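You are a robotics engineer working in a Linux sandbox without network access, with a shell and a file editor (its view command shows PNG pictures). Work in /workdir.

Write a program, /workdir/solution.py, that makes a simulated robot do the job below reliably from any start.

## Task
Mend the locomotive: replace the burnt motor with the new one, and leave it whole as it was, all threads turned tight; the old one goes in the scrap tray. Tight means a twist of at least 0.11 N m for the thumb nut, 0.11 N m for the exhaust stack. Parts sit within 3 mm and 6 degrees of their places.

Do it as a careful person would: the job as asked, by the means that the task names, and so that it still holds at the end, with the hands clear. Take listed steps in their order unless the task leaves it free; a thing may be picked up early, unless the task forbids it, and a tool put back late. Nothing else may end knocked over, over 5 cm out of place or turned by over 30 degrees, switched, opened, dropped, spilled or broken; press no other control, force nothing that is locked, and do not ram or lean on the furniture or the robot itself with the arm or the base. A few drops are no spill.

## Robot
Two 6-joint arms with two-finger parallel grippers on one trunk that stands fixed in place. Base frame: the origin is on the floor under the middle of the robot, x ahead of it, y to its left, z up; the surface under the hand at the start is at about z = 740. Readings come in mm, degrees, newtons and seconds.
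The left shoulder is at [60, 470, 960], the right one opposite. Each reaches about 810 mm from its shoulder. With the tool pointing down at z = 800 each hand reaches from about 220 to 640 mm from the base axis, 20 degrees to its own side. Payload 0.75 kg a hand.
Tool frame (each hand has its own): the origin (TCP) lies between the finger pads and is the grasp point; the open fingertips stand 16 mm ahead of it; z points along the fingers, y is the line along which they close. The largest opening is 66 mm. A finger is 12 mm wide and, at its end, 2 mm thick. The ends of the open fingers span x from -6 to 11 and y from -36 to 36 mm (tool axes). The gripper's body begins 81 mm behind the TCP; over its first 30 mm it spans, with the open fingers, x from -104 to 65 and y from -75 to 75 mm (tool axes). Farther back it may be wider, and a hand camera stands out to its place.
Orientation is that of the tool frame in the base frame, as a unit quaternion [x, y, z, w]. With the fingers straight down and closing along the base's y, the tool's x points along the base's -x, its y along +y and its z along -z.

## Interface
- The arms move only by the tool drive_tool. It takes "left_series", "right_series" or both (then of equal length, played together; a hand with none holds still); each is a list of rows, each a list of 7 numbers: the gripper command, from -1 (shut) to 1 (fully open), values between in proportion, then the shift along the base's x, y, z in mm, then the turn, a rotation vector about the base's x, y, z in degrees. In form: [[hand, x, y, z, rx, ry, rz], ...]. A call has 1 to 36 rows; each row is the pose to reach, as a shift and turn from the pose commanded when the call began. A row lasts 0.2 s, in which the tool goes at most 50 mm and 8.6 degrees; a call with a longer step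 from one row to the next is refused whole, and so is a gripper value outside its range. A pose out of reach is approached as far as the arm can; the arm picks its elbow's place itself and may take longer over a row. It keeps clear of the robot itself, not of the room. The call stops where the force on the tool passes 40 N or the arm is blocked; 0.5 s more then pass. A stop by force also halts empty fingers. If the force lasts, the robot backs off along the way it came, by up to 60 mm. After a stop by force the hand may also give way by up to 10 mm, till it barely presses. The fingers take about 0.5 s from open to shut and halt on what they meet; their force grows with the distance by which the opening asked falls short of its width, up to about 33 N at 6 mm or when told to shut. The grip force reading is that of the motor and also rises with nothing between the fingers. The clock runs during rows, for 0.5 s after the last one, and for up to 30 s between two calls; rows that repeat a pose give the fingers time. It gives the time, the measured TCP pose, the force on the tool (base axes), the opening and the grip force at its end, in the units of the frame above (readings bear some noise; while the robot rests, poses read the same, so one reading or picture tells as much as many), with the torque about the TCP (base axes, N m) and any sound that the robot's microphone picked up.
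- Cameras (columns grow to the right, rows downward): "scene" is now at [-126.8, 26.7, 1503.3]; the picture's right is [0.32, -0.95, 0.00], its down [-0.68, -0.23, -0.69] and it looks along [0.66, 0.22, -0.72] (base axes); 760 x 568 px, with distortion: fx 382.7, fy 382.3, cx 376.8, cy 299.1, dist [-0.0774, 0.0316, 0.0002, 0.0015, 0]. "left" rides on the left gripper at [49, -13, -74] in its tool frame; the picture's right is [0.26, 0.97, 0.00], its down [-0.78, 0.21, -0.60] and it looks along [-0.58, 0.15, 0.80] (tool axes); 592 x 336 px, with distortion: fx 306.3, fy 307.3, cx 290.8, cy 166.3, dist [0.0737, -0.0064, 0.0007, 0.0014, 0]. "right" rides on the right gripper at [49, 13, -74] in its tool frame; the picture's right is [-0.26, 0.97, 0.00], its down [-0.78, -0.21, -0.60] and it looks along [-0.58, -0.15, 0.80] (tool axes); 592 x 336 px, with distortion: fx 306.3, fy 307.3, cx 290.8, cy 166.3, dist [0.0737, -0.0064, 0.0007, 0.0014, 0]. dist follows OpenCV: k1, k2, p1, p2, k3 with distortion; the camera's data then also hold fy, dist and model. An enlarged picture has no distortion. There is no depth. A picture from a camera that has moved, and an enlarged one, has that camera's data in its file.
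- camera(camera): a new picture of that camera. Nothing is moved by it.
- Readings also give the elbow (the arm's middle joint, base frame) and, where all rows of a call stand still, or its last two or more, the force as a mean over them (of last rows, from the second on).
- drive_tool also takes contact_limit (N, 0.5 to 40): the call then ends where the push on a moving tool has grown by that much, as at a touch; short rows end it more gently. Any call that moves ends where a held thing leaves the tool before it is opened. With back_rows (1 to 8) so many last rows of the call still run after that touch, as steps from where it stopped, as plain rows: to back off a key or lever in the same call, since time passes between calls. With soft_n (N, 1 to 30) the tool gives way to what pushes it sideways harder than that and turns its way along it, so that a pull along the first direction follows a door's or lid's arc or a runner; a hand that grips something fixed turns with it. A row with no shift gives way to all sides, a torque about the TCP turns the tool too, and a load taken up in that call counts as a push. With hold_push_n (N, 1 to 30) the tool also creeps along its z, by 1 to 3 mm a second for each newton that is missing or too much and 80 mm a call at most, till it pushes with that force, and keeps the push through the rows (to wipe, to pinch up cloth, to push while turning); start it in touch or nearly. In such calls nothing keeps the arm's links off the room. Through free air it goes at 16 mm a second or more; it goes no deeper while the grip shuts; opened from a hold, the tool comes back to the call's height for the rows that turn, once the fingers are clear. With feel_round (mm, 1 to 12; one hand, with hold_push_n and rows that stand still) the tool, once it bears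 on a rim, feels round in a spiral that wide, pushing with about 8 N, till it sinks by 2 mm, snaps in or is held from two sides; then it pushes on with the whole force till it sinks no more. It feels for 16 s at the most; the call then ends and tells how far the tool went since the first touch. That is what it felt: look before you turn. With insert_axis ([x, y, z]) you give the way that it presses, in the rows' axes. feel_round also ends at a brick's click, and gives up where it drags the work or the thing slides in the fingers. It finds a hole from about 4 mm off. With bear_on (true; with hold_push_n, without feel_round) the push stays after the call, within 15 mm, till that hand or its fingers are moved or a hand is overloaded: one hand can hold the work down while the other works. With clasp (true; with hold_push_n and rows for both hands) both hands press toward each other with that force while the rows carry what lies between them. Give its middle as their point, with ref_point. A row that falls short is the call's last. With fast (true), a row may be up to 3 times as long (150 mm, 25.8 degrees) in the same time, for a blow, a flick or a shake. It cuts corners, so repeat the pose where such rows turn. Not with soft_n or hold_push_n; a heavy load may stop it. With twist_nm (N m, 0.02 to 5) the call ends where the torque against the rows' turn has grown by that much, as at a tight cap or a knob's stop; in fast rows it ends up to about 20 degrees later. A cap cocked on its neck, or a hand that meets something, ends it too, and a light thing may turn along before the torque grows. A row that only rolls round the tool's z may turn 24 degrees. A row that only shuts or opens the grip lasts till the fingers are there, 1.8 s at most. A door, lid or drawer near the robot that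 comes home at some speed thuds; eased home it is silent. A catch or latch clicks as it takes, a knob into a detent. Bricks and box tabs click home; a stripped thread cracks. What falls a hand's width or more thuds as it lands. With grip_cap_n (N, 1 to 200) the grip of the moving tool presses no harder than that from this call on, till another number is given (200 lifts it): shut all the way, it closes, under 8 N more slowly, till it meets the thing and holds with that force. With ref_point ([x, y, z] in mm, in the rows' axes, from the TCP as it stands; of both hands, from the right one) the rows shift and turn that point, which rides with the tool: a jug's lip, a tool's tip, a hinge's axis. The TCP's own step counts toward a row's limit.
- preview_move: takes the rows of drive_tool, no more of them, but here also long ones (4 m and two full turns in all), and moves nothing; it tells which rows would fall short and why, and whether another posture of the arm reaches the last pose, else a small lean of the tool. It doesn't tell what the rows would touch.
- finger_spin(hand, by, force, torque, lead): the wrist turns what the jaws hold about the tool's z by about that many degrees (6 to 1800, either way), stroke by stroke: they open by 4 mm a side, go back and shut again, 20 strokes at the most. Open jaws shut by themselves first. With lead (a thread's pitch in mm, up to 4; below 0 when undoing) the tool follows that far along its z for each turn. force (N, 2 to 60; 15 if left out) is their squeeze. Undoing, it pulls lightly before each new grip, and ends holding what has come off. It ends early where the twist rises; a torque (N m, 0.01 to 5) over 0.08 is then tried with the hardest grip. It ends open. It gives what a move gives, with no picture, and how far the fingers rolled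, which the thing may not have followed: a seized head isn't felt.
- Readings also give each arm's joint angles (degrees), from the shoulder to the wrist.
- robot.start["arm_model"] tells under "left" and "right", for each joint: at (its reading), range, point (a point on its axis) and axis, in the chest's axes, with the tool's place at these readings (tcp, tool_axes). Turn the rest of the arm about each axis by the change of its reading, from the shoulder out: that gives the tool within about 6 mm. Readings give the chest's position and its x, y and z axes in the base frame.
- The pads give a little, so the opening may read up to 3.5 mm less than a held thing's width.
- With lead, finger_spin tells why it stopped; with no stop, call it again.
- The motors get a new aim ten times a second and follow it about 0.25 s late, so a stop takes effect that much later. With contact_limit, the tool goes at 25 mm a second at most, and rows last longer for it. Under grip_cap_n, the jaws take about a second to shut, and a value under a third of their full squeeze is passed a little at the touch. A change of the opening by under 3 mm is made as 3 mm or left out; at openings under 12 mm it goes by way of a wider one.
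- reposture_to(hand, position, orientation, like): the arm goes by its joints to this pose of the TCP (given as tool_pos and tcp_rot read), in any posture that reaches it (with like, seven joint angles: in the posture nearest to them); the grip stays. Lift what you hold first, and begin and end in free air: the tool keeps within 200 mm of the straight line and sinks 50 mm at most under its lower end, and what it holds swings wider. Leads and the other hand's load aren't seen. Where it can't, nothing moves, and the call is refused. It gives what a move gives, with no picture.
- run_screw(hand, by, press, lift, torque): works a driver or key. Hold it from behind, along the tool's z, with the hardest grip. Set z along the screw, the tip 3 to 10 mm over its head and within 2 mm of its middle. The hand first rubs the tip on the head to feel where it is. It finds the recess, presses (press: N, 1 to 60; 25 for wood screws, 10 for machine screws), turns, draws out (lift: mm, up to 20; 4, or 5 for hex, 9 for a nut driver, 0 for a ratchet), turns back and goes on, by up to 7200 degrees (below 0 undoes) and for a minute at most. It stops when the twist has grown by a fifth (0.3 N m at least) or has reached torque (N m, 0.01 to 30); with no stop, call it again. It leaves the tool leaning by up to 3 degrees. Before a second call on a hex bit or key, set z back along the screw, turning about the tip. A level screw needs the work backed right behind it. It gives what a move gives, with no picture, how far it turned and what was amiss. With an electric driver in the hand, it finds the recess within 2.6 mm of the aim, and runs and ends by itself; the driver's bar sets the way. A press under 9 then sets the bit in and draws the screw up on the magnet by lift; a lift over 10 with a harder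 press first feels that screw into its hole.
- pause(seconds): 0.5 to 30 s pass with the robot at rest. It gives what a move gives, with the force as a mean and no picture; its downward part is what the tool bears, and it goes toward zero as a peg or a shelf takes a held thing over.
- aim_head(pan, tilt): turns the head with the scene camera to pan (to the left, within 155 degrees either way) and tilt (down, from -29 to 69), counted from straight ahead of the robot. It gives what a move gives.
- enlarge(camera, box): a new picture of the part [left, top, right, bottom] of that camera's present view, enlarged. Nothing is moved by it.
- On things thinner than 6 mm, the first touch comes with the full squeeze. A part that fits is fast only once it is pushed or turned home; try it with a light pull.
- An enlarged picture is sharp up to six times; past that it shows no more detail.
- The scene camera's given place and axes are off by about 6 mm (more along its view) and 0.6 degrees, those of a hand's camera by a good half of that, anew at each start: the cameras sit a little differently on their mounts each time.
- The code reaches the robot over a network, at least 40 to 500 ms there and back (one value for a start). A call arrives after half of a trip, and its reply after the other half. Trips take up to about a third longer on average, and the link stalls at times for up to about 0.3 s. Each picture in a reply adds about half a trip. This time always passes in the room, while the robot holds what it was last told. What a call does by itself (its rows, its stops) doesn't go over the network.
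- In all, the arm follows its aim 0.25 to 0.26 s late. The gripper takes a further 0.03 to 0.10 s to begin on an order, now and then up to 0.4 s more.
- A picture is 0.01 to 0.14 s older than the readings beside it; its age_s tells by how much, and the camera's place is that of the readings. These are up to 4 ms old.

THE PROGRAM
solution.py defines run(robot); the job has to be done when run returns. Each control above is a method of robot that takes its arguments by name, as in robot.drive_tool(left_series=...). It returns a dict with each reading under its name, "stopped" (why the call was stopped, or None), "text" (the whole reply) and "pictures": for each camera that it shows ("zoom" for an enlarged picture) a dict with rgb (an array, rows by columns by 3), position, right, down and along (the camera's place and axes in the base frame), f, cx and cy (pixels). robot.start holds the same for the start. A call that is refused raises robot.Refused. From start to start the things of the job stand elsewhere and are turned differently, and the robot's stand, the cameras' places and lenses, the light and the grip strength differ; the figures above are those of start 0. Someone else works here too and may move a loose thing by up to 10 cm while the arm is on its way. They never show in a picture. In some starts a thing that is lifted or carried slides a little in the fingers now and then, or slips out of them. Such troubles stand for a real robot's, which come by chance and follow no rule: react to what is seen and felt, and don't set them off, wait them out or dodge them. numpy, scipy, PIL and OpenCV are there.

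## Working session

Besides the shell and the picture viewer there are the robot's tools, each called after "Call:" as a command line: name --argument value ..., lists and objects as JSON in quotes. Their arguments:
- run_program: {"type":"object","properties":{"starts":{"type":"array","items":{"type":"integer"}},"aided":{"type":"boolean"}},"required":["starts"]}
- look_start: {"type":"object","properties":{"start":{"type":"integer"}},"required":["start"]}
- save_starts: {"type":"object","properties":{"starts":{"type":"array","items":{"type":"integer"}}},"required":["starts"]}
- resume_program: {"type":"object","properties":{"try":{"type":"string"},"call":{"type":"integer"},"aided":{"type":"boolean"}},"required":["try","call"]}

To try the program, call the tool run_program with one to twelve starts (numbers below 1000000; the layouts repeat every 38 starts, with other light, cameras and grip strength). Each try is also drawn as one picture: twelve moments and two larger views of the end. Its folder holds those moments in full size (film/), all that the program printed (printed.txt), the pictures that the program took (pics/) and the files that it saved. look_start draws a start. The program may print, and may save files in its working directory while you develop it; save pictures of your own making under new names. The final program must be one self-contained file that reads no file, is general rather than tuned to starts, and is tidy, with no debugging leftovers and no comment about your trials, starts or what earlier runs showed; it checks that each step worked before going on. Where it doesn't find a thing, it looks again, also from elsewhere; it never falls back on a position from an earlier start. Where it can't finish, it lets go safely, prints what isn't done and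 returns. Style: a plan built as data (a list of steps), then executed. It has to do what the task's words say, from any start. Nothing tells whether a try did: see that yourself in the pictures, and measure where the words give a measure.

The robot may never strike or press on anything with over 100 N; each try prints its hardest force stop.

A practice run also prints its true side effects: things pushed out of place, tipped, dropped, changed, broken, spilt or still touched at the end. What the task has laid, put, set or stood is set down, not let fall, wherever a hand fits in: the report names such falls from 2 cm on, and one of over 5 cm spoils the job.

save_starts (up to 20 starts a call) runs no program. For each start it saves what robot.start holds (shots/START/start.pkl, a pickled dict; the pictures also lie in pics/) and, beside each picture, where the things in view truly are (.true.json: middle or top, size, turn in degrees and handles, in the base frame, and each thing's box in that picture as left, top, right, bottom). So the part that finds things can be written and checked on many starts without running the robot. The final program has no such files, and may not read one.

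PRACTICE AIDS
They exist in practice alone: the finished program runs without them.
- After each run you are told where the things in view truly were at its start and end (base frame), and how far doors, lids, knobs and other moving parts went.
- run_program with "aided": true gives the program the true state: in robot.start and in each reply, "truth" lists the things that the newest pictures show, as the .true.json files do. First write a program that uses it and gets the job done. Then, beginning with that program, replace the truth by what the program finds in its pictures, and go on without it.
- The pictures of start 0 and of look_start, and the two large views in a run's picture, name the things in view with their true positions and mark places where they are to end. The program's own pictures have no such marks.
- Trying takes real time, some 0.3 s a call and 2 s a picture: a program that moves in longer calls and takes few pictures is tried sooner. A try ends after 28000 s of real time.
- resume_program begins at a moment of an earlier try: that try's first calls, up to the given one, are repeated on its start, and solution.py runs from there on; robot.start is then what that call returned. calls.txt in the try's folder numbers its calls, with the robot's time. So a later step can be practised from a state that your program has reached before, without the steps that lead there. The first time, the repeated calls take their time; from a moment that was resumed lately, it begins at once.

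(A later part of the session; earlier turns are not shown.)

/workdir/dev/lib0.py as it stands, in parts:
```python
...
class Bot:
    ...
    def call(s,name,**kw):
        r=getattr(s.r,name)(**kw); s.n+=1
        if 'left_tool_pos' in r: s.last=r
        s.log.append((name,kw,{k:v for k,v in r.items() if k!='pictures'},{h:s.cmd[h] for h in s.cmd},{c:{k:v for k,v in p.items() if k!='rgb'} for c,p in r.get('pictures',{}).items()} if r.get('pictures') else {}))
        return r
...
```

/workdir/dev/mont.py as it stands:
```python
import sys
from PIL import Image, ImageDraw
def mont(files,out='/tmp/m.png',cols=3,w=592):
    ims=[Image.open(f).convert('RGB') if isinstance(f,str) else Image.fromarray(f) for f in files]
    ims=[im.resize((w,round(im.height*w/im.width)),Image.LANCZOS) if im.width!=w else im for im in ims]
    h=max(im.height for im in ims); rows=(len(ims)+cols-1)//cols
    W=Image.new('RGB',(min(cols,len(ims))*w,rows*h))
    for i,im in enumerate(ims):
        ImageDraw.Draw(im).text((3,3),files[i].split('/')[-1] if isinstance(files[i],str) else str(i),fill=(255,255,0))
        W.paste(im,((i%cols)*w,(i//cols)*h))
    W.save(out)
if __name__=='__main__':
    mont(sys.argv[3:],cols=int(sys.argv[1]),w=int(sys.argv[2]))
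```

View /tmp/m.png

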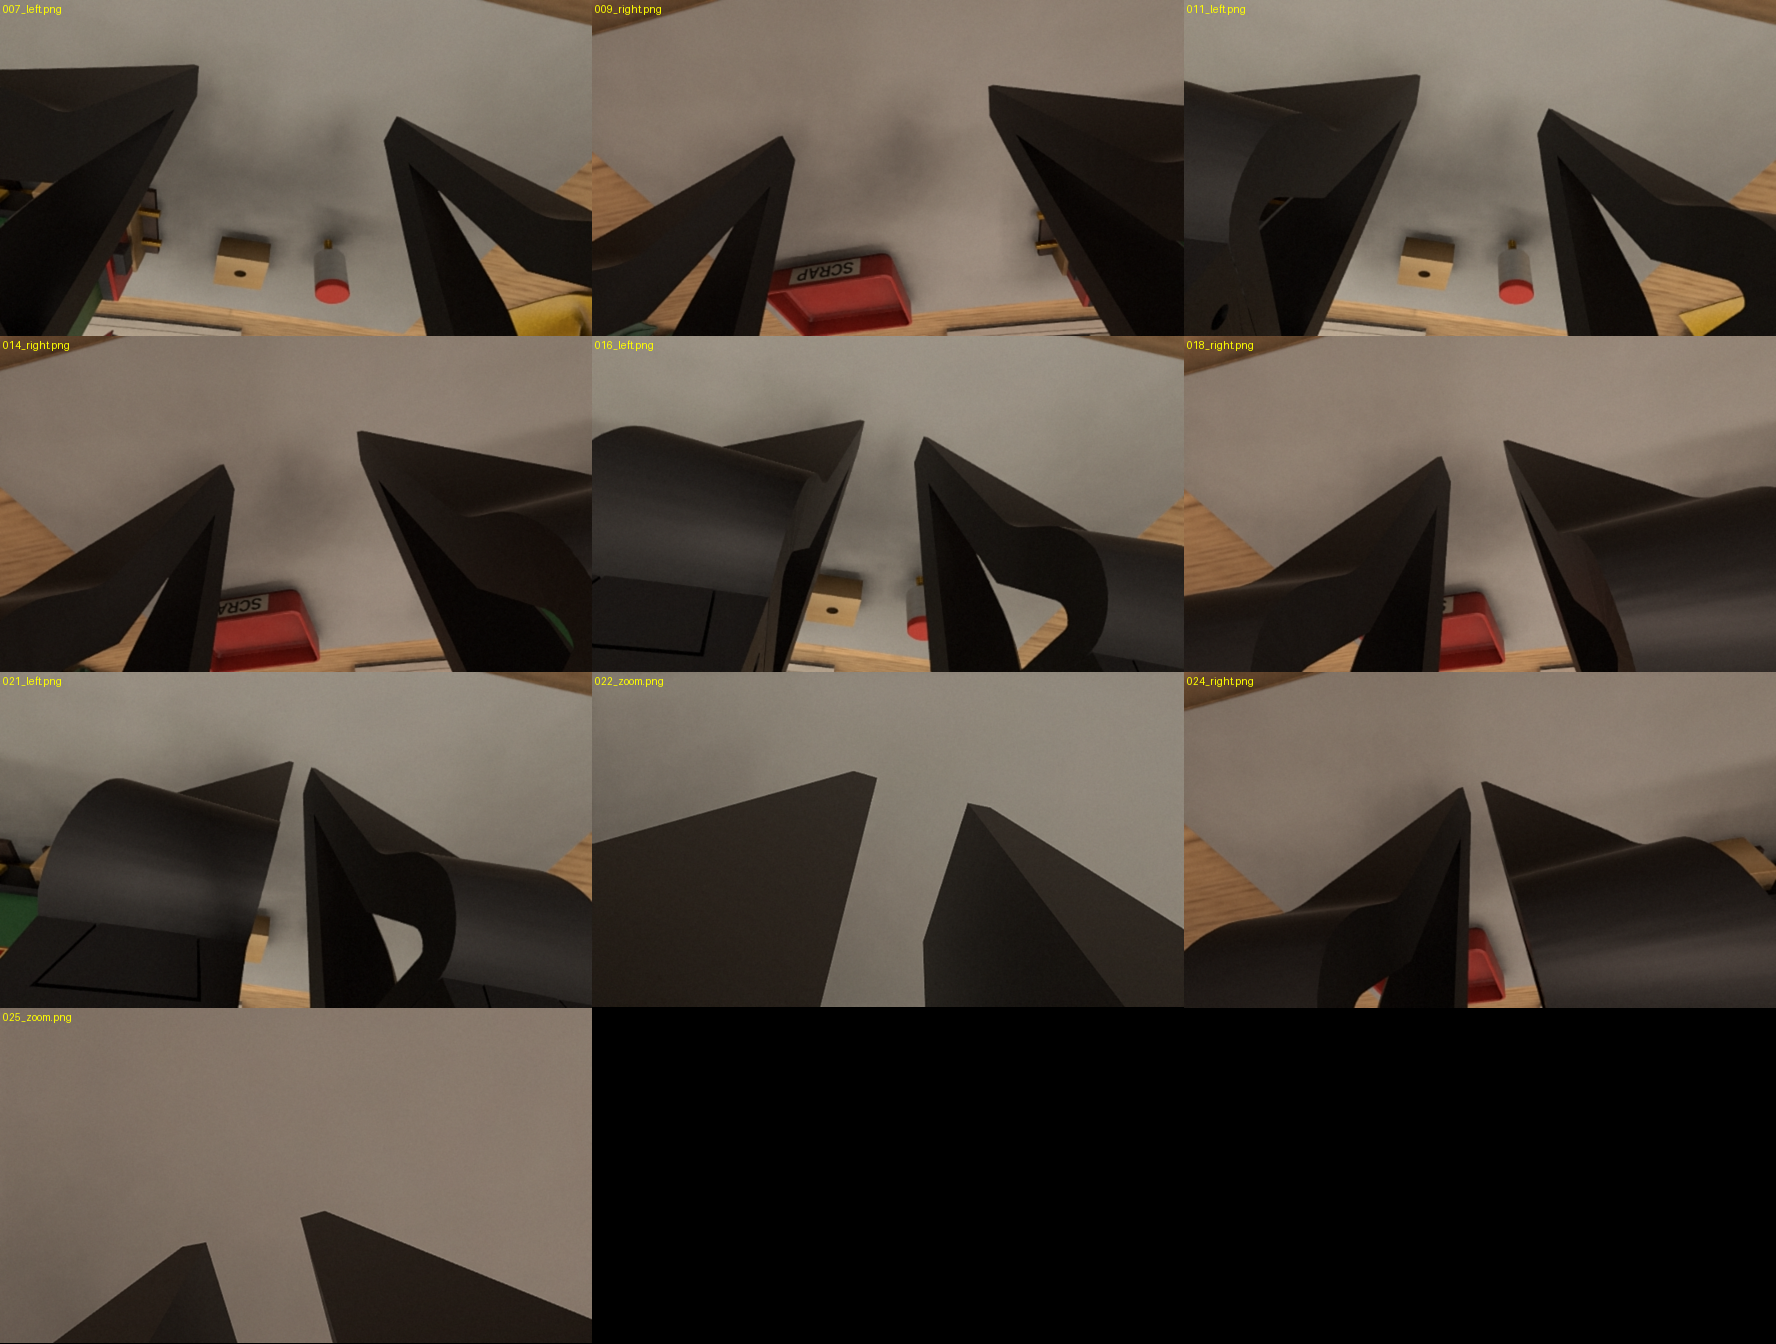

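```bash
cd /workdir; cat > dev/vis.py <<'EOF'
import math
import cv2
import numpy as np
from scipy.spatial import ConvexHull
from scipy.spatial.transform import Rotation


# ---------------------------------------------------------------- poses

def rot(vector):
    """Rotation matrix of a rotation vector in degrees."""
    return cv2.Rodrigues(np.radians(np.asarray(vector, float)))[0]


def rotvec(matrix):
    return np.degrees(Rotation.from_matrix(matrix[:3, :3]).as_rotvec())


def pose(position=(0, 0, 0), rotation=None):
    T = np.eye(4)
    T[:3, 3] = position
    if rotation is not None:
        T[:3, :3] = rotation
    return T


def inv(T):
    return pose(-T[:3, :3].T @ T[:3, 3], T[:3, :3].T)


def apply(T, points):
    return np.asarray(points, float) @ T[:3, :3].T + T[:3, 3]


def twist(x, pivot):
    """The motion that turns by x[3:] about the pivot and shifts by x[:3]."""
    R = rot(x[3:])
    return pose(pivot - R @ pivot + x[:3], R)


def offset(A, B):
    """Shift and turn that lead from pose A to pose B."""
    return np.r_[B[:3, 3] - A[:3, 3], rotvec(B[:3, :3] @ A[:3, :3].T)]


# ---------------------------------------------------------------- shapes

def box(x, y, z):
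    return np.array([(a, b, c) for a in x for b in y for c in z], float)


def drum(radius, z, at=(0, 0), sides=28):
    angles = np.arange(sides) * 2 * math.pi / sides
    radius = radius * (1 + 3.3 / sides ** 2)
    return np.array([(at[0] + radius * math.cos(a), at[1] + radius * math.sin(a), h) for h in z for a in angles])


class Shape:
    """A rigid thing made of convex solids, each given as (corners, colour). A solid without a colour only hides."""

    def __init__(self, solids):
        self.solids, corners, edges, normals = [], [], [], []
        count = 0
        for points, colour in solids:
            hull = ConvexHull(points)
            planes = hull.equations
            middle = points.mean(0)
            unique = planes[np.unique(planes.round(4) + 0.0, axis=0, return_index=True)[1]]
            self.solids.append((unique, middle, np.linalg.norm(points - middle, axis=1).max(), colour))
            for a, face in enumerate(hull.simplices):
                for k, b in enumerate(hull.neighbors[a]):
                    if colour is not None and a < b and planes[a, :3] @ planes[b, :3] < 0.99999:
                        edges.append(np.delete(face, k) + count)
                        normals.append((planes[a, :3], planes[b, :3]))
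            corners.append(points)
            count += len(points)
        self.corners = np.vstack(corners)
        self.edges = np.array(edges, int).reshape(-1, 2)
        self.normals = np.array(normals).reshape(-1, 2, 3)
        self.sharp = (self.normals[:, 0] * self.normals[:, 1]).sum(1) < 0.85


def cast(bodies, eye, rays):
    """Distance, shaded colour (NaN where unknown) and body index of what each unit ray meets first."""
    depth = np.full(len(rays), np.inf)
    colours = np.full((len(rays), 3), np.nan)
    owner = np.full(len(rays), -1)
    for index, (shape, T) in enumerate(bodies):
        origin, local = apply(inv(T), eye), rays @ T[:3, :3]
        for planes, middle, radius, colour in shape.solids:
            reach = middle - origin
            span = reach @ reach - radius ** 2
            near = np.flatnonzero(local @ reach > (math.sqrt(span) if span > 0 else -np.inf))
            if not len(near):
                continue
            slope = local[near] @ planes[:, :3].T
            slope[np.abs(slope) < 1e-9] = 1e-9
            t = -(planes[:, :3] @ origin + planes[:, 3]) / slope
            entries = np.where(slope < 0, t, -np.inf)
            entry = entries.max(1)
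            hit = (entry < np.where(slope > 0, t, np.inf).min(1)) & (entry > 0) & (entry < depth[near])
            near = near[hit]
            depth[near], owner[near] = entry[hit], index
            if colour is None:
                colours[near] = np.nan
            else:
                upward = planes[entries[hit].argmax(1), :3] @ T[2, :3]
                colours[near] = np.outer(0.65 + 0.35 * upward, colour)
    return depth, colours, owner


# ---------------------------------------------------------------- pictures

TONES = np.array([[1 / 3, 1 / 3, 1 / 3], [1.6, -1.6, 0], [0.8, 0.8, -1.6]], np.float32)


def tones(rgb):
    """Log brightness and two colour ratios: their steps at an edge do not depend on the light's strength or cast."""
    return np.log(np.asarray(rgb, np.float32) + 20) @ TONES.T


class View:
    """A picture with its lens and the camera's pose (x right, y down, z along the view)."""

    def __init__(self, picture):
        self.rgb = np.asarray(picture["rgb"])
        self.height, self.width = self.rgb.shape[:2]
        self.f = picture["f"]
        self.K = np.array([[self.f, 0, picture["cx"]], [0, picture.get("fy", self.f), picture["cy"]], [0, 0, 1.0]])
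        self.dist = np.array(picture.get("dist", np.zeros(5)), float)
        axes = np.array([picture["right"], picture["down"], picture["along"]], float).T
        self.pose = pose(picture["position"], Rotation.from_matrix(axes).as_matrix())
        self.smooth = cv2.GaussianBlur(self.rgb.astype(np.float32), (0, 0), 0.6)
        self.tones = tones(self.smooth)

    def project(self, points):
        local = apply(inv(self.pose), points)
        xy = local[..., :2] / np.maximum(local[..., 2:], 1e-6)
        x, y = np.clip(xy[..., 0], -1.8, 1.8), np.clip(xy[..., 1], -1.8, 1.8)
        k1, k2, p1, p2, k3 = self.dist
        r2 = x * x + y * y
        gain = 1 + r2 * (k1 + r2 * (k2 + r2 * k3))
        bent = np.stack([x * gain + 2 * p1 * x * y + p2 * (r2 + 2 * x * x),
                         y * gain + 2 * p2 * x * y + p1 * (r2 + 2 * y * y)], -1)
        return bent * self.K.diagonal()[:2] + self.K[:2, 2]

    def rays(self, pixels):
        xy = cv2.undistortPoints(np.asarray(pixels, float).reshape(-1, 1, 2), self.K, self.dist)[:, 0]
        rays = np.c_[xy, np.ones(len(xy))] @ self.pose[:3, :3].T
        return rays / np.linalg.norm(rays, axis=1, keepdims=True)

    def on_level(self, pixels, z):
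        """Where the rays of these pixels meet the level plane at height z."""
        eye, rays = self.pose[:3, 3], self.rays(pixels)
        return eye + rays * ((z - eye[2]) / rays[:, 2:])

    def inside(self, pixels, margin=0):
        return ((pixels >= margin) & (pixels <= np.array([self.width, self.height]) - 1 - margin)).all(-1)


def sample(image, pixels):
    pixels = pixels.astype(np.float32)
    return cv2.remap(image, pixels[..., 0], pixels[..., 1], cv2.INTER_LINEAR, borderMode=cv2.BORDER_REPLICATE)


# ---------------------------------------------------------------- fitting shapes to pictures

def outline(view, bodies, wanted, spacing=4.0):
    """Points on the visible edges of the wanted bodies, with their normals in the picture and the tone step to expect."""
    eye = view.pose[:3, 3]
    found = []
    for index in wanted:
        shape, T = bodies[index]
        ends = shape.corners[shape.edges]
        facing = np.einsum("ekc,ec->ek", shape.normals, apply(inv(T), eye) - ends[:, 0]) > 0
        shown = np.flatnonzero((facing[:, 0] != facing[:, 1]) | (facing.all(1) & shape.sharp))
        if not len(shown):
            continue
        ends = apply(T, ends[shown])
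        along = ends[:, 1] - ends[:, 0]
        length = np.linalg.norm(along, axis=1)
        closest = ends[:, 0] + along * np.clip(((eye - ends[:, 0]) * along).sum(1) / length ** 2, 0, 1)[:, None]
        steps = np.r_[0, np.cumsum(length * view.f / np.linalg.norm(closest - eye, axis=1) / spacing)]
        marks = np.arange(0.5, steps[-1])
        edge = np.searchsorted(steps, marks) - 1
        share = (marks - steps[edge]) / np.diff(steps)[edge]
        found.append(np.c_[ends[edge, 0] + along[edge] * share[:, None], along[edge] / length[edge, None],
                           np.full(len(edge), index), shown[edge], share])
    found = np.vstack(found) if found else np.zeros((0, 9))
    found = found[((found[:, :3] - eye) @ view.pose[:3, 2] > 15) & view.inside(view.project(found[:, :3]), 3)]
    if not len(found):
        return found[:, :3], found[:, :2], found[:, :3], found[:, 6:]
    points = found[:, :3]
    pixels = view.project(points)
    tangent = view.project(points + 0.2 * found[:, 3:6]) - pixels
    normal = tangent[:, ::-1] * (1, -1) / (np.linalg.norm(tangent, axis=1, keepdims=True) + 1e-9)
    distance = np.linalg.norm(points - eye, axis=1)
    depth, colours, _ = cast(bodies, eye, np.vstack([(points - eye) / distance[:, None],
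                                                     view.rays(pixels - 1.5 * normal), view.rays(pixels + 1.5 * normal)]))
    depth, colours = depth.reshape(3, -1), colours.reshape(3, -1, 3)
    step = tones(colours[2]) - tones(colours[1])
    keep = (depth[0] > distance - 0.15) & (np.linalg.norm(np.nan_to_num(step), axis=1) > 0.15)
    return points[keep], normal[keep], step[keep], found[keep, 6:]


def search_edges(view, pixels, normal, step, reach):
    """For each point: how far along its normal the picture shows the expected step, and how well it does (0 to 1)."""
    shifts = np.arange(-reach - 2, reach + 2.1, 0.5)
    line = pixels[:, None] + normal[:, None] * shifts[:, None]
    profile = sample(view.tones, line)
    change = profile[:, 4:] - profile[:, :-4]
    size = np.linalg.norm(step, axis=1, keepdims=True)
    agreement = np.einsum("nsc,nc->ns", change, step / size)
    quality = np.tanh(np.maximum(agreement, 0) / (0.08 + 0.25 * size)) * np.clip(agreement / (np.linalg.norm(change, axis=2) + 1e-6), 0, 1)
    peak = (agreement[:, 2:-2] >= agreement[:, 1:-3]) & (agreement[:, 2:-2] >= agreement[:, 3:-1])
    rating = quality[:, 2:-2] * peak * np.exp(-0.5 * (shifts[4:-4] / (0.8 * reach)) ** 2)
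    best = rating.argmax(1) + 2
    rows = np.arange(len(best))[:, None]
    plain = sample(view.smooth, line)
    slope = (plain[:, 3:-1] - plain[:, 1:-3])[rows, best[:, None] + np.arange(-2, 3)]
    weight = np.maximum(np.einsum("nsc,nc->ns", slope, slope[:, 2]), 0)
    weight = (weight - 0.8 * weight.min(1, keepdims=True)) + 1e-6
    fine = weight @ np.arange(-1, 1.1, 0.5) / weight.sum(1)
    return shifts[best + 2] + 1.2 * fine, quality[rows[:, 0], best] * (rating.max(1) > 0.1)


def jacobian(view, points, normal, pivot):
    base = view.project(points)
    return np.stack([((view.project(apply(twist(0.02 * unit, pivot), points)) - base) * normal).sum(1) / 0.02
                     for unit in np.eye(6)], 1)


def coarse_guesses(view, points, normal, step, reach, turns, count):
    """The best few shifts and turns of the outline in the picture, as displacements of its points."""
    blur = max(1.2, reach / 14)
    stride = max(1, round(blur * 0.8))
    soft = cv2.GaussianBlur(view.tones, (0, 0), blur)
    gy, gx = np.gradient(soft * 2.5 * blur, axis=(0, 1))
    pad = int(reach) + 2
    field = np.pad(np.concatenate([gx, gy], 2), ((pad, pad), (pad, pad), (0, 0)))
    grid = np.arange(-(int(reach) // stride), int(reach) // stride + 1) * stride
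    pick = np.unique(np.linspace(0, len(points) - 1, 260).astype(int))
    size = np.linalg.norm(step[pick], axis=1)
    probe = (normal[pick, :, None] * (step[pick] / size[:, None])[:, None]).reshape(-1, 6).astype(np.float32)
    pixels = view.project(points)
    middle = pixels.mean(0)
    guesses = []
    for turn in turns:
        turned = middle + (pixels - middle) @ rot((0, 0, turn))[:2, :2].T
        at = np.clip(turned[pick].round().astype(int), 0, (view.width - 1, view.height - 1)) + pad
        patches = field[at[:, 1, None, None] + grid[:, None], at[:, 0, None, None] + grid]
        response = np.einsum("nyxc,nc->nyx", patches, probe) / (0.08 + 0.4 * size[:, None, None])
        score = np.tanh(response).clip(-0.3).mean(0).astype(np.float32)
        for y, x in np.argwhere(score == cv2.dilate(score, np.ones((5, 5)))):
            guesses.append((score[y, x], turned + (grid[x], grid[y]) - pixels))
    guesses.sort(key=lambda guess: -guess[0])
    chosen = []
    for _, shift in guesses[:60]:
        if all(np.abs(shift - other).max() > 3 * blur for other in chosen):
            chosen.append(shift)
    return chosen[:count]


class Fit:
    """The motion that lays some bodies on their edges in a picture; `score` is the share of the outline that was found."""

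    def __init__(self, x, pivot, score=0.0, count=0, info=None):
        self.x, self.motion, self.score, self.count = x, twist(x, pivot), score, count
        self.info = np.zeros((6, 6)) if info is None else info


def refine(view, bodies, moving, pivot, sigma, x, reaches):
    """Gauss-Newton on the edge distances, from the motion x, with a prior of the given spread around no motion."""
    prior = np.diag(1 / np.square(sigma))
    for reach in reaches:
        motion = twist(x, pivot)
        moved = [(shape, motion @ T if i in moving else T) for i, (shape, T) in enumerate(bodies)]
        points, normal, step, _ = outline(view, moved, moving)
        if len(points) < 8:
            return Fit(x, pivot)
        for _ in range(2):
            pixels = view.project(points)
            gap, quality = search_edges(view, pixels, normal, step, reach)
            J = jacobian(view, points, normal, pivot + x[:3])
            dx = np.zeros(6)
            for scale in (reach, reach / 2, reach / 4, reach / 4):
                weight = quality / (1 + ((gap - J @ dx) / scale) ** 2) ** 2
                info = (J.T * weight) @ J / (1.0 + 0.4 * reach) ** 2
                dx = np.linalg.solve(info + prior, (J.T * weight) @ gap / (1.0 + 0.4 * reach) ** 2 - prior @ x)
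            points = apply(twist(dx, pivot + x[:3]), points)
            x = np.r_[x[:3] + dx[:3], rotvec(rot(dx[3:]) @ rot(x[3:]))]
    support = quality * np.exp(-0.5 * ((gap - J @ dx) / 0.8) ** 2)
    return Fit(x, pivot, support.mean(), len(points), info)


def fit(view, bodies, moving, pivot, sigma, reach=0, turns=(0,), tries=3):
    """Move the given bodies together till they match the picture; with a reach (pixels), first search that far."""
    sigma, pivot = np.asarray(sigma, float), np.asarray(pivot, float)
    starts = [np.zeros(6)]
    points, normal, step, _ = outline(view, bodies, moving)
    if reach and len(points) >= 8:
        J = np.vstack([jacobian(view, points, np.tile(axis, (len(points), 1)), pivot) for axis in np.eye(2)])
        starts = [np.linalg.solve(J.T @ J / len(points) + np.diag(4 / sigma ** 2), J.T @ shift.T.ravel() / len(points))
                  for shift in coarse_guesses(view, points, normal, step, reach, turns, tries)]
    fits = [refine(view, bodies, moving, pivot, sigma, x, (8, 4) if reach > 15 else (4,)) for x in starts]
    best = max(fits, key=lambda f: f.score * f.count ** 0.25 * math.exp(-0.004 * np.sum((f.x / sigma) ** 2)))
    return refine(view, bodies, moving, pivot, sigma, best.x, (3, 2))
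EOF
cat > dev/dbg.py <<'EOF'
import json, pickle, cv2, numpy as np
from PIL import Image
from vis import *
from mont import mont
np.set_printoptions(precision=2,suppress=True,linewidth=200)
def load(f):
    d=json.load(open(f.replace('.png','.json'))); d['rgb']=np.asarray(Image.open(f).convert('RGB')); return View(d)
def draw(view,bodies,wanted,k=2,gamma=0.7,text=''):
    im=cv2.resize((255*(view.rgb/255.)**gamma).astype('uint8'),None,fx=k,fy=k,interpolation=cv2.INTER_CUBIC)
    P,n,s,_=outline(view,bodies,wanted,3)
    if len(P):
        u=view.project(P); g,q=search_edges(view,u,n,s,2)
        for a,gg,qq in zip(u,g,q):
            c=(0,255,255) if qq>0.3 and abs(gg)<0.8 else (255,0,255)
            cv2.circle(im,tuple(np.round(((a+.5)*k-.5)*8).astype(int)),6,c,-1,cv2.LINE_AA,3)
    cv2.putText(im,text,(40,22),0,0.7,(255,255,0),2)
    return im
def calls(run):
    """(picture file, last readings) in order"""
    import glob
    d=pickle.load(open(run+'/log.pkl','rb'))
    files=sorted(f for f in glob.glob(run+'/pics/*.png') if '/000_' not in f)
    out=[]; last=d['start']
    for name,kw,r,cmd,pics in d['log']:
        if 'left_tool_pos' in r: last=r
        if pics: out.append((kw['camera'],last,r))
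    files=files[-len(out):] if out else []
    return [(f,)+o for f,o in zip(files,out)]
EOF
cat > /tmp/a.py <<'EOF'
import sys; sys.path.insert(0,'/workdir/dev')
from dbg import *
# finger corner triangulation with nominal mounts
for run in ('runs/005_start6',):
    for f,cam,last,r in calls(run):
        v=load(f); T=pose(last[cam+'_tool_pos'],Rotation.from_quat(last[cam+'_tcp_rot']).as_matrix())
        M=inv(T)@v.pose; print(f,cam,last[cam+'_finger_gap'],M[:3,3],np.round(M[:3,:3].T,4).tolist())
v=load('runs/005_start6/pics/007_left.png'); last=calls('runs/005_start6')[0][2]
T=pose(last['left_tool_pos'],Rotation.from_quat(last['left_tcp_rot']).as_matrix()); v.pose=inv(T)@v.pose
def ony(u,y):
    e=v.pose[:3,3]; r=v.rays([u])[0]; return e+r*(y-e[1])/r[1]
for u,y in [((198,67),-33),((197,96),-33),((58,336),-33),((397,117),33),((384,141),33),((428,336),33)]: print(u,ony(u,y))
v2=load('runs/005_start6/pics/016_left.png'); v2.pose=v.pose
def tri(u1,g1,u2,g2):
    # same finger point in two pictures with shifts g1,g2 along y
    e=v.pose[:3,3]; r1=v.rays([u1])[0]; r2=v.rays([u2])[0]
    A=np.c_[r1,-r2]; t=np.linalg.lstsq(A,np.array([0,g1-g2,0.]),rcond=None)[0]; return e+r1*t[0]-[0,g1,0], A@t-[0,g1-g2,0]
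print(tri((397,117),33,(923-592,437-336),10), tri((384,141),33,(915-592,463-336),10), tri((198,67),-33,(864-592,422-336),-10))
print('knuckle/wedge', tri((1085-592,530-336),10,(459,858-672),3), tri((722-592,446-336),-10,(179,793-672),-3), tri((1017-592,527-336),10,(382,852-672),3))
EOF
python3 /tmp/a.py
```

```text
runs/005_start6/pics/007_left.png left 66.0 [ 48.27 -13.38 -73.63] [[0.2561, 0.9667, 0.0007], [-0.7769, 0.2063, -0.5948], [-0.5752, 0.1517, 0.8039]]
runs/005_start6/pics/009_right.png right 66.0 [ 49.16  13.   -74.39] [[-0.2545, 0.9671, 0.0007], [-0.7756, -0.2037, -0.5974], [-0.5776, -0.1526, 0.8019]]
runs/005_start6/pics/011_left.png left 43.2 [ 48.24 -13.38 -73.63] [[0.2557, 0.9667, 0.0007], [-0.777, 0.206, -0.5949], [-0.5752, 0.1516, 0.8038]]
runs/005_start6/pics/014_right.png right 43.2 [ 49.08  12.75 -74.42] [[-0.255, 0.9669, 0.0003], [-0.7761, -0.2045, -0.5965], [-0.5767, -0.1523, 0.8026]]
runs/005_start6/pics/016_left.png left 20.0 [ 48.86 -13.38 -73.94] [[0.2555, 0.9668, 0.001], [-0.776, 0.2057, -0.5963], [-0.5767, 0.1516, 0.8028]]
runs/005_start6/pics/018_right.png right 20.0 [ 49.21  13.25 -74.42] [[-0.2564, 0.9666, -0.0006], [-0.7758, -0.2062, -0.5963], [-0.5765, -0.1524, 0.8028]]
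runs/005_start6/pics/021_left.png left 6.0 [ 48.8  -13.58 -73.94] [[0.2551, 0.9669, 0.0005], [-0.7753, 0.2049, -0.5974], [-0.5778, 0.152, 0.8019]]
runs/005_start6/pics/022_zoom.png left 6.0 [ 48.8  -13.58 -73.94] [[0.2551, 0.9669, 0.0005], [-0.7753, 0.2049, -0.5974], [-0.5777, 0.152, 0.802]]
runs/005_start6/pics/024_right.png right 6.0 [ 49.31  13.35 -74.42] [[-0.2551, 0.9669, 0.0009], [-0.776, -0.2041, -0.5968], [-0.5769, -0.1529, 0.8024]]
runs/005_start6/pics/025_zoom.png right 6.0 [ 49.31  13.35 -74.42] [[-0.2551, 0.9669, 0.001], [-0.776, -0.2041, -0.5968], [-0.5768, -0.153, 0.8024]]
(198, 67) [  9.36 -33.    22.11]
(197, 96) [ -1.34 -33.    24.03]
(58, 336) [ -3.92 -33.   -51.64]
(397, 117) [10.77 33.   18.93]
(384, 141) [ 1.04 33.   19.08]
(428, 336) [-11.73  33.   -40.38]
(array([10.87, -0.13, 18.67]), array([ 0.05, -0.  ,  0.02])) (array([-0.02,  1.04, 21.16]), array([ 0.08, -0.  ,  0.04])) (array([10.2 ,  0.42, 20.04]), array([-0.07,  0.  , -0.03]))
knuckle/wedge (array([ 19.51,  23.9 , -28.47]), array([-0.09, -0.  , -0.05])) (array([ 21.84, -21.24, -31.22]), array([-0.02,  0.  , -0.01])) (array([ 23.52,   4.13, -38.03]), array([-0.21, -0.01, -0.14]))
```

```bash
cd /workdir; cat > dev/ba.py <<'EOF'
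from dbg import *
def ba(obs, build, par, sig, iters=6, reaches=(4,3,3,2,2,2), verbose=True, edge_sigma=1.5):
    """obs: list of dict(view, bodies=[(name,T)], groups=[(list of body idx, pivot, sigma, key)]). Bodies in a group share a free pose per key."""
    names=[k for k in par if sig.get(k,0)>0]; p0=dict(par); par=dict(par)
    keys={}
    for o in obs:
        for g in o['groups']: keys.setdefault(g[3],dict(i=len(keys),x=np.zeros(6),pivot=np.array(g[1],float),sigma=np.array(g[2],float)))
    N=len(names)+6*len(keys)
    for it in range(iters):
        spec=build(par); shapes={k:Shape(v) for k,v in spec.items()}
        dV={k:[] for k in spec}
        for n in names:
            s2=build({**par,n:par[n]+0.01})
            for k in spec: dV[k].append((np.vstack([a for a,_ in s2[k]])-shapes[k].corners)/0.01)
        dV={k:np.array(v) for k,v in dV.items()}
        H=np.zeros((N,N)); b=np.zeros(N); tot=[]
        for o in obs:
            v=o['view']; Ts=[T for _,T in o['bodies']]
            for idx,_,_,key in o['groups']:
                for i in idx: Ts[i]=twist(keys[key]['x'],keys[key]['pivot'])@Ts[i]
            bodies=[(shapes[n],T) for (n,_),T in zip(o['bodies'],Ts)]; o['fitted']=bodies
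            for idx,_,_,key in o['groups']:
                K=keys[key]
                P,n,s,meta=outline(v,bodies,idx,3)
                if len(P)<5: continue
                u=v.project(P); reach=reaches[min(it,len(reaches)-1)]; g,q=search_edges(v,u,n,s,reach)
                J=np.zeros((len(P),N)); c=len(names)+6*K['i']
                J[:,c:c+6]=jacobian(v,P,n,K['pivot']+K['x'][:3])
                G=np.stack([((v.project(P+0.02*e)-u)*n).sum(1)/0.02 for e in np.eye(3)],1)
                for i in idx:
                    m=meta[:,0]==i
                    if not m.any() or not names: continue
                    nm=o['bodies'][i][0]; E=shapes[nm].edges[meta[m,1].astype(int)]; t=meta[m,2][None,:,None]
                    d=dV[nm][:,E[:,0]]*(1-t)+dV[nm][:,E[:,1]]*t
                    J[m,:len(names)]=np.einsum('pnc,nc->np',d,G[m]@Ts[i][:3,:3])
                w=q/(1+(g/(reach/2))**2)**2/edge_sigma**2*o.get('w',1)
                H+=(J.T*w)@J; b+=(J.T*w)@g; tot.append((q*np.exp(-.5*(g/.8)**2)).mean()); o['score']=tot[-1]
        for i,n in enumerate(names): H[i,i]+=1/sig[n]**2; b[i]-=(par[n]-p0[n])/sig[n]**2
        for K in keys.values():
            c=len(names)+6*K['i']; H[range(c,c+6),range(c,c+6)]+=1/K['sigma']**2; b[c:c+6]-=K['x']/K['sigma']**2
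        dx=np.linalg.solve(H,b); sd=np.sqrt(np.diag(np.linalg.inv(H)))
        for i,n in enumerate(names): par[n]+=dx[i]
        for K in keys.values():
            c=len(names)+6*K['i']; d=dx[c:c+6]; K['x']=np.r_[K['x'][:3]+d[:3],rotvec(rot(d[3:])@rot(K['x'][3:]))]
        if verbose: print(it,'score',np.round(np.mean(tot),3),flush=True)
    if verbose: print(', '.join(f'{n}={par[n]:.2f}(±{sd[i]:.2f})' for i,n in enumerate(names)))
    return par,keys
EOF
cat > dev/fing_ba.py <<'EOF'
import sys; sys.path.insert(0,'/workdir/dev')
from ba import *
def mount(h):
    s=1 if h=='left' else -1
    return pose([49,-13*s,-74.2],Rotation.from_matrix(np.array([[.2555*s,.9668,.0005],[-.7757,.205*s,-.5968],[-.577,.1524*s,.8024]]).T).as_matrix())
def build(p):
    out={}
    for nm,s in (('fp',1),('fm',-1)):
        y0=p['y0']
        w=np.array([(p['xa'],y0,p['za']),(p['xa'],y0+p['t'],p['za']),(p['xb'],y0,p['zb']),(p['xb'],y0+p['t'],p['zb']),(p['xf'],y0,-30),(p['xo'],p['T'],-30),(p['xr'],y0,-30),(p['xr'],p['T'],-30)])
        w2=np.array([(p['xf'],0,-30.1),(p['xo'],p['T'],-30.1),(p['xr'],0,-30.1),(p['xr'],p['T'],-30.1),(-20,-1,-70),(-20,45,-70),(30,-1,-70),(30,45,-70)])
        kn=drum(13,(-0.5,46),(16.5,-45))[:,[0,2,1]]
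        out[nm]=[(w*[1,s,1],(35,32,30)),(w2*[1,s,1],None),(kn*[1,s,1],None)]
    out['bg']=[(box((-900,900),(-900,900),(200,210)),(400,400,400))]
    return out
par=dict(xa=10.5,za=19,xb=0,zb=20,t=1.3,xf=20,xo=20,T=23,xr=-10,y0=0)
sig=dict(xa=3,za=3,xb=3,zb=3,t=1,xf=3,xo=3,T=3,xr=3,y0=.5)
obs=[]
shapes={k:Shape(v) for k,v in build(par).items()}
def add(f,cam,gap,key,init):
    v=load(f); v.pose=mount(cam)
    B=[('fp',pose([0,gap/2,0])),('fm',pose([0,-gap/2,0])),('bg',pose())]
    if key not in init:
        F=fit(v,[(shapes[n],T) for n,T in B],[0,1],(0,0,0),[3,3,3,.3,.3,.3],reach=30); init[key]=F.x
    obs.append(dict(view=v,bodies=[(n,twist(init[key],np.zeros(3))@T if n!='bg' else T) for n,T in B],groups=[([0,1],(0,0,0),[30,30,30,.3,.3,.3],key)]))
init={}
for run in ('runs/005_start6','runs/005_start12','runs/005_start18'):
    for f,cam,last,r in calls(run): add(f,cam,last[cam+'_finger_gap'],(run,cam),init)
n1=len(obs)
for s in range(20):
    if s in (6,12,18): continue
    for cam in ('left','right'): add(f'shots/{s}/pics/000_{cam}.png',cam,66.05,(s,cam),init)
sig['za']=0.01
par,keys=ba(obs,build,par,sig,iters=6)
X=[]
for k,K in keys.items():
    x=offset(np.eye(4),twist(K['x'],np.zeros(3))@twist(init[k],np.zeros(3))); X.append(x)
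    if isinstance(k[0],str): print(k,x)
X=np.array(X); print('mean',X.mean(0),X[::2].mean(0),X[1::2].mean(0),'sd',X.std(0),'max',np.abs(X-X.mean(0)).max(0)); print(np.array([o['score'] for o in obs]))
mont([draw(o['view'],o['fitted'],[0,1]) for o in [obs[i] for i in (0,3,4,6,7,9)]],cols=2,w=900)
EOF
time python3 dev/fing_ba.py
```

```text
0 score 0.522
1 score 0.58
2 score 0.594
3 score 0.6
4 score 0.603
5 score 0.607
xa=10.01(±1.29), za=19.00(±0.01), xb=0.18(±1.29), zb=19.01(±0.11), t=1.39(±0.04), xf=20.87(±1.31), xo=19.73(±1.29), T=22.91(±0.12), xr=-10.24(±1.29), y0=0.06(±0.01)
('runs/005_start6', 'left') [ 0.86  0.76  1.03 -0.16  0.01 -0.03]
('runs/005_start6', 'right') [-3.05  0.95 -6.23  0.15 -0.3   0.42]
('runs/005_start12', 'left') [ 1.69  1.23 -2.38 -0.25 -0.4   0.35]
('runs/005_start12', 'right') [ 1.43  5.99 -6.05 -0.22 -0.19  0.1 ]
('runs/005_start18', 'left') [-1.36  1.84 -5.16  0.12 -0.21 -0.13]
('runs/005_start18', 'right') [ 3.74 -0.17 -7.73 -0.03  0.07  0.08]
mean [-0.81 -0.55 -2.88  0.02 -0.03  0.04] [-0.57 -0.48 -2.58 -0.03  0.01  0.01] [-1.04 -0.61 -3.17  0.08 -0.06  0.08] sd [2.93 2.6  2.09 0.22 0.22 0.19] max [7.86 6.53 5.06 0.49 0.52 0.37]
[0.72 0.71 0.62 0.6  0.57 0.64 0.67 0.57 0.65 0.63 0.66 0.68 0.62 0.58 0.56 0.53 0.69 0.58 0.64 0.52 0.69 0.59 0.65 0.57 0.57 0.51 0.73 0.64 0.63 0.29 0.62 0.48 0.48 0.4  0.64 0.57 0.6  0.57 0.51
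 0.49 0.72 0.6  0.63 0.55 0.67 0.61 0.55 0.68 0.69 0.57 0.74 0.62 0.63 0.5  0.75 0.6  0.71 0.64 0.72 0.51 0.64 0.47 0.71 0.61]
real	0m11.532s
user	0m13.889s
sys	0m0.995s
```

View /tmp/m.png

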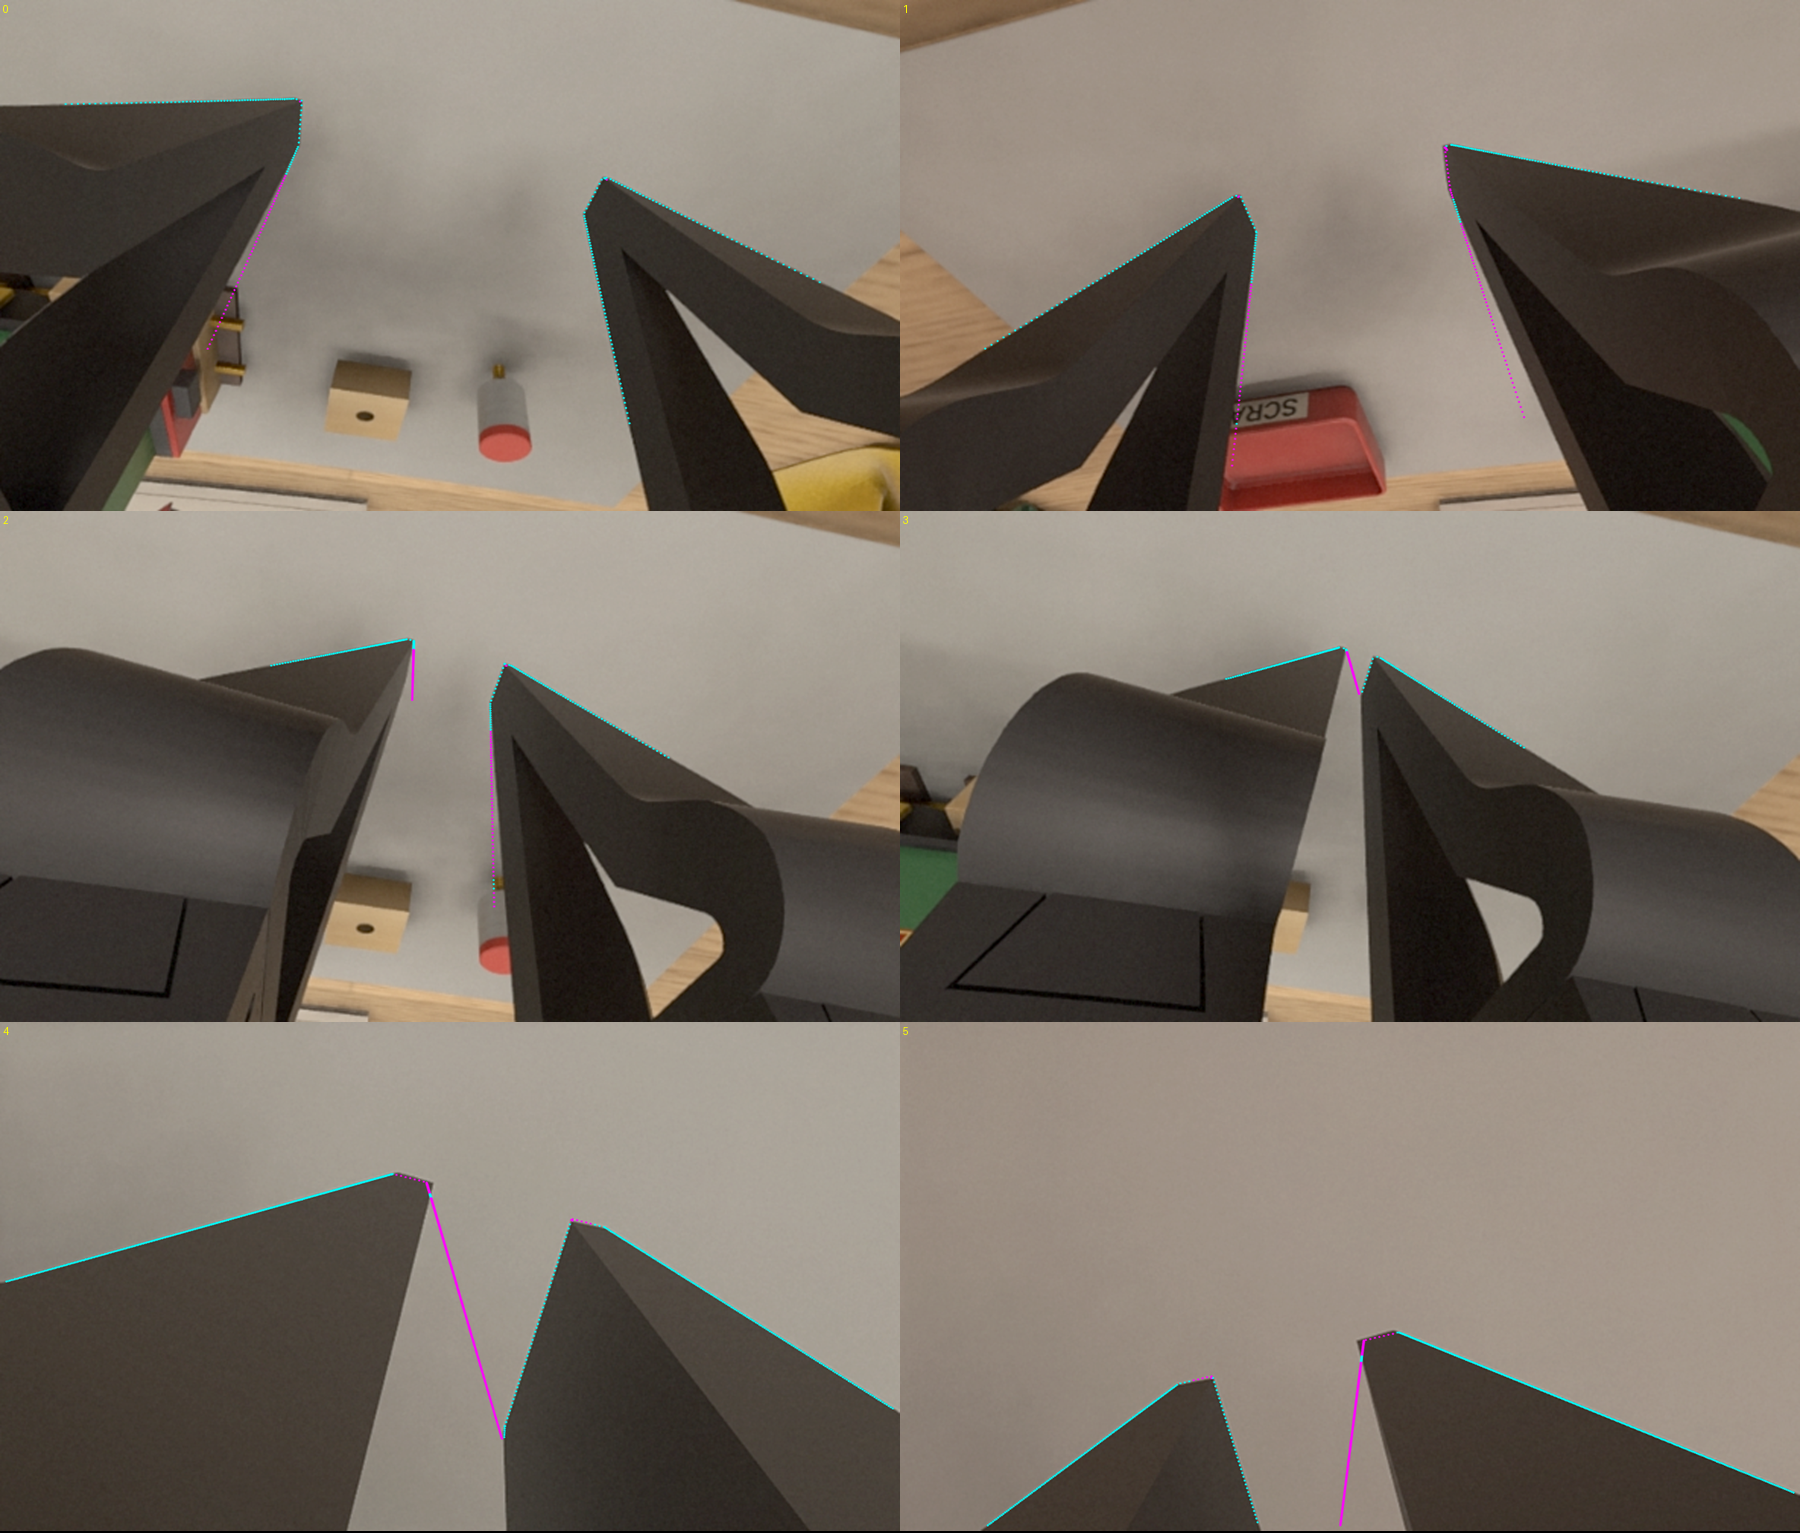

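```bash
cd /workdir; python3 - <<'EOF'
s=open('dev/fing_ba.py').read()
s=s.replace("(p['xf'],y0,-30),(p['xo'],p['T'],-30),(p['xr'],y0,-30)","(p['xf'],p['yi'],-30),(p['xo'],p['T'],-30),(p['xr'],p['yr'],-30)")
s=s.replace("w2=np.array([(p['xf'],0,-30.1),(p['xo'],p['T'],-30.1),(p['xr'],0,-30.1),(p['xr'],p['T'],-30.1),(-20,-1,-70),(-20,45,-70),(30,-1,-70),(30,45,-70)])","w2=np.array([(p['xf'],4,-30.1),(p['xo'],p['T'],-30.1),(p['xr'],3,-30.1),(p['xr'],p['T'],-30.1),(-20,5,-70),(-20,45,-70),(26,5,-70),(26,45,-70)])")
s=s.replace("drum(13,(-0.5,46),(16.5,-45))","drum(12,(4,46),(15,-46))")
s=s.replace("par=dict(xa=10.5,za=19,xb=0,zb=20,t=1.3,xf=20,xo=20,T=23,xr=-10,y0=0)","par=dict(xa=9.3,za=16,xb=-.6,zb=16,t=1.39,xf=19,xo=18.6,T=22,xr=-10.5,y0=0,yi=3.5,yr=2)")
s=s.replace("y0=.5)","y0=.5,yi=2,yr=2)").replace("iters=6","iters=9,reaches=(8,8,6,4,3,2)").replace("sig['za']=0.01","sig['za']=0.01;sig['xa']=0.01")
open('dev/fing_ba.py','w').write(s)
EOF
time python3 dev/fing_ba.py
```

```text
0 score 0.411
1 score 0.479
2 score 0.635
3 score 0.718
4 score 0.758
5 score 0.767
6 score 0.771
7 score 0.776
8 score 0.782
xa=9.30(±0.01), za=16.00(±0.01), xb=-0.48(±0.04), zb=15.67(±0.10), t=1.93(±0.03), xf=15.17(±0.59), xo=18.58(±0.06), T=21.92(±0.09), xr=-16.79(±0.11), y0=-0.12(±0.01), yi=4.57(±0.05), yr=4.37(±0.05)
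('runs/005_start6', 'left') [ 1.5   0.81  3.71 -0.32  0.23 -0.16]
('runs/005_start6', 'right') [-2.58  0.8  -3.2   0.06 -0.22  0.29]
('runs/005_start12', 'left') [ 2.29  1.34  0.37 -0.23 -0.25  0.41]
('runs/005_start12', 'right') [ 1.83  5.89 -2.81  0.04 -0.    0.21]
('runs/005_start18', 'left') [-0.71  1.9  -2.55  0.17 -0.08 -0.04]
('runs/005_start18', 'right') [ 4.51  0.11 -5.68 -0.25 -0.    0.19]
mean [-0.19 -0.42 -0.03  0.02  0.12  0.06] [-0.07 -0.24  0.61  0.01  0.18  0.08] [-0.3  -0.59 -0.66  0.03  0.06  0.04] sd [3.07 2.47 2.4  0.16 0.21 0.17] max [8.13 6.31 5.66 0.35 0.43 0.34]
[0.86 0.83 0.88 0.86 0.86 0.85 0.85 0.91 0.86 0.85 0.86 0.79 0.89 0.84 0.87 0.81 0.86 0.92 0.79 0.8  0.88 0.66 0.9  0.76 0.89 0.73 0.89 0.94 0.71 0.13 0.75 0.62 0.58 0.57 0.82 0.7  0.7  0.7  0.67
 0.52 0.89 0.76 0.81 0.71 0.87 0.75 0.71 0.81 0.83 0.7  0.9  0.78 0.81 0.62 0.92 0.75 0.91 0.76 0.89 0.63 0.77 0.62 0.88 0.79]
real	0m11.625s
user	0m15.699s
sys	0m0.636s
```

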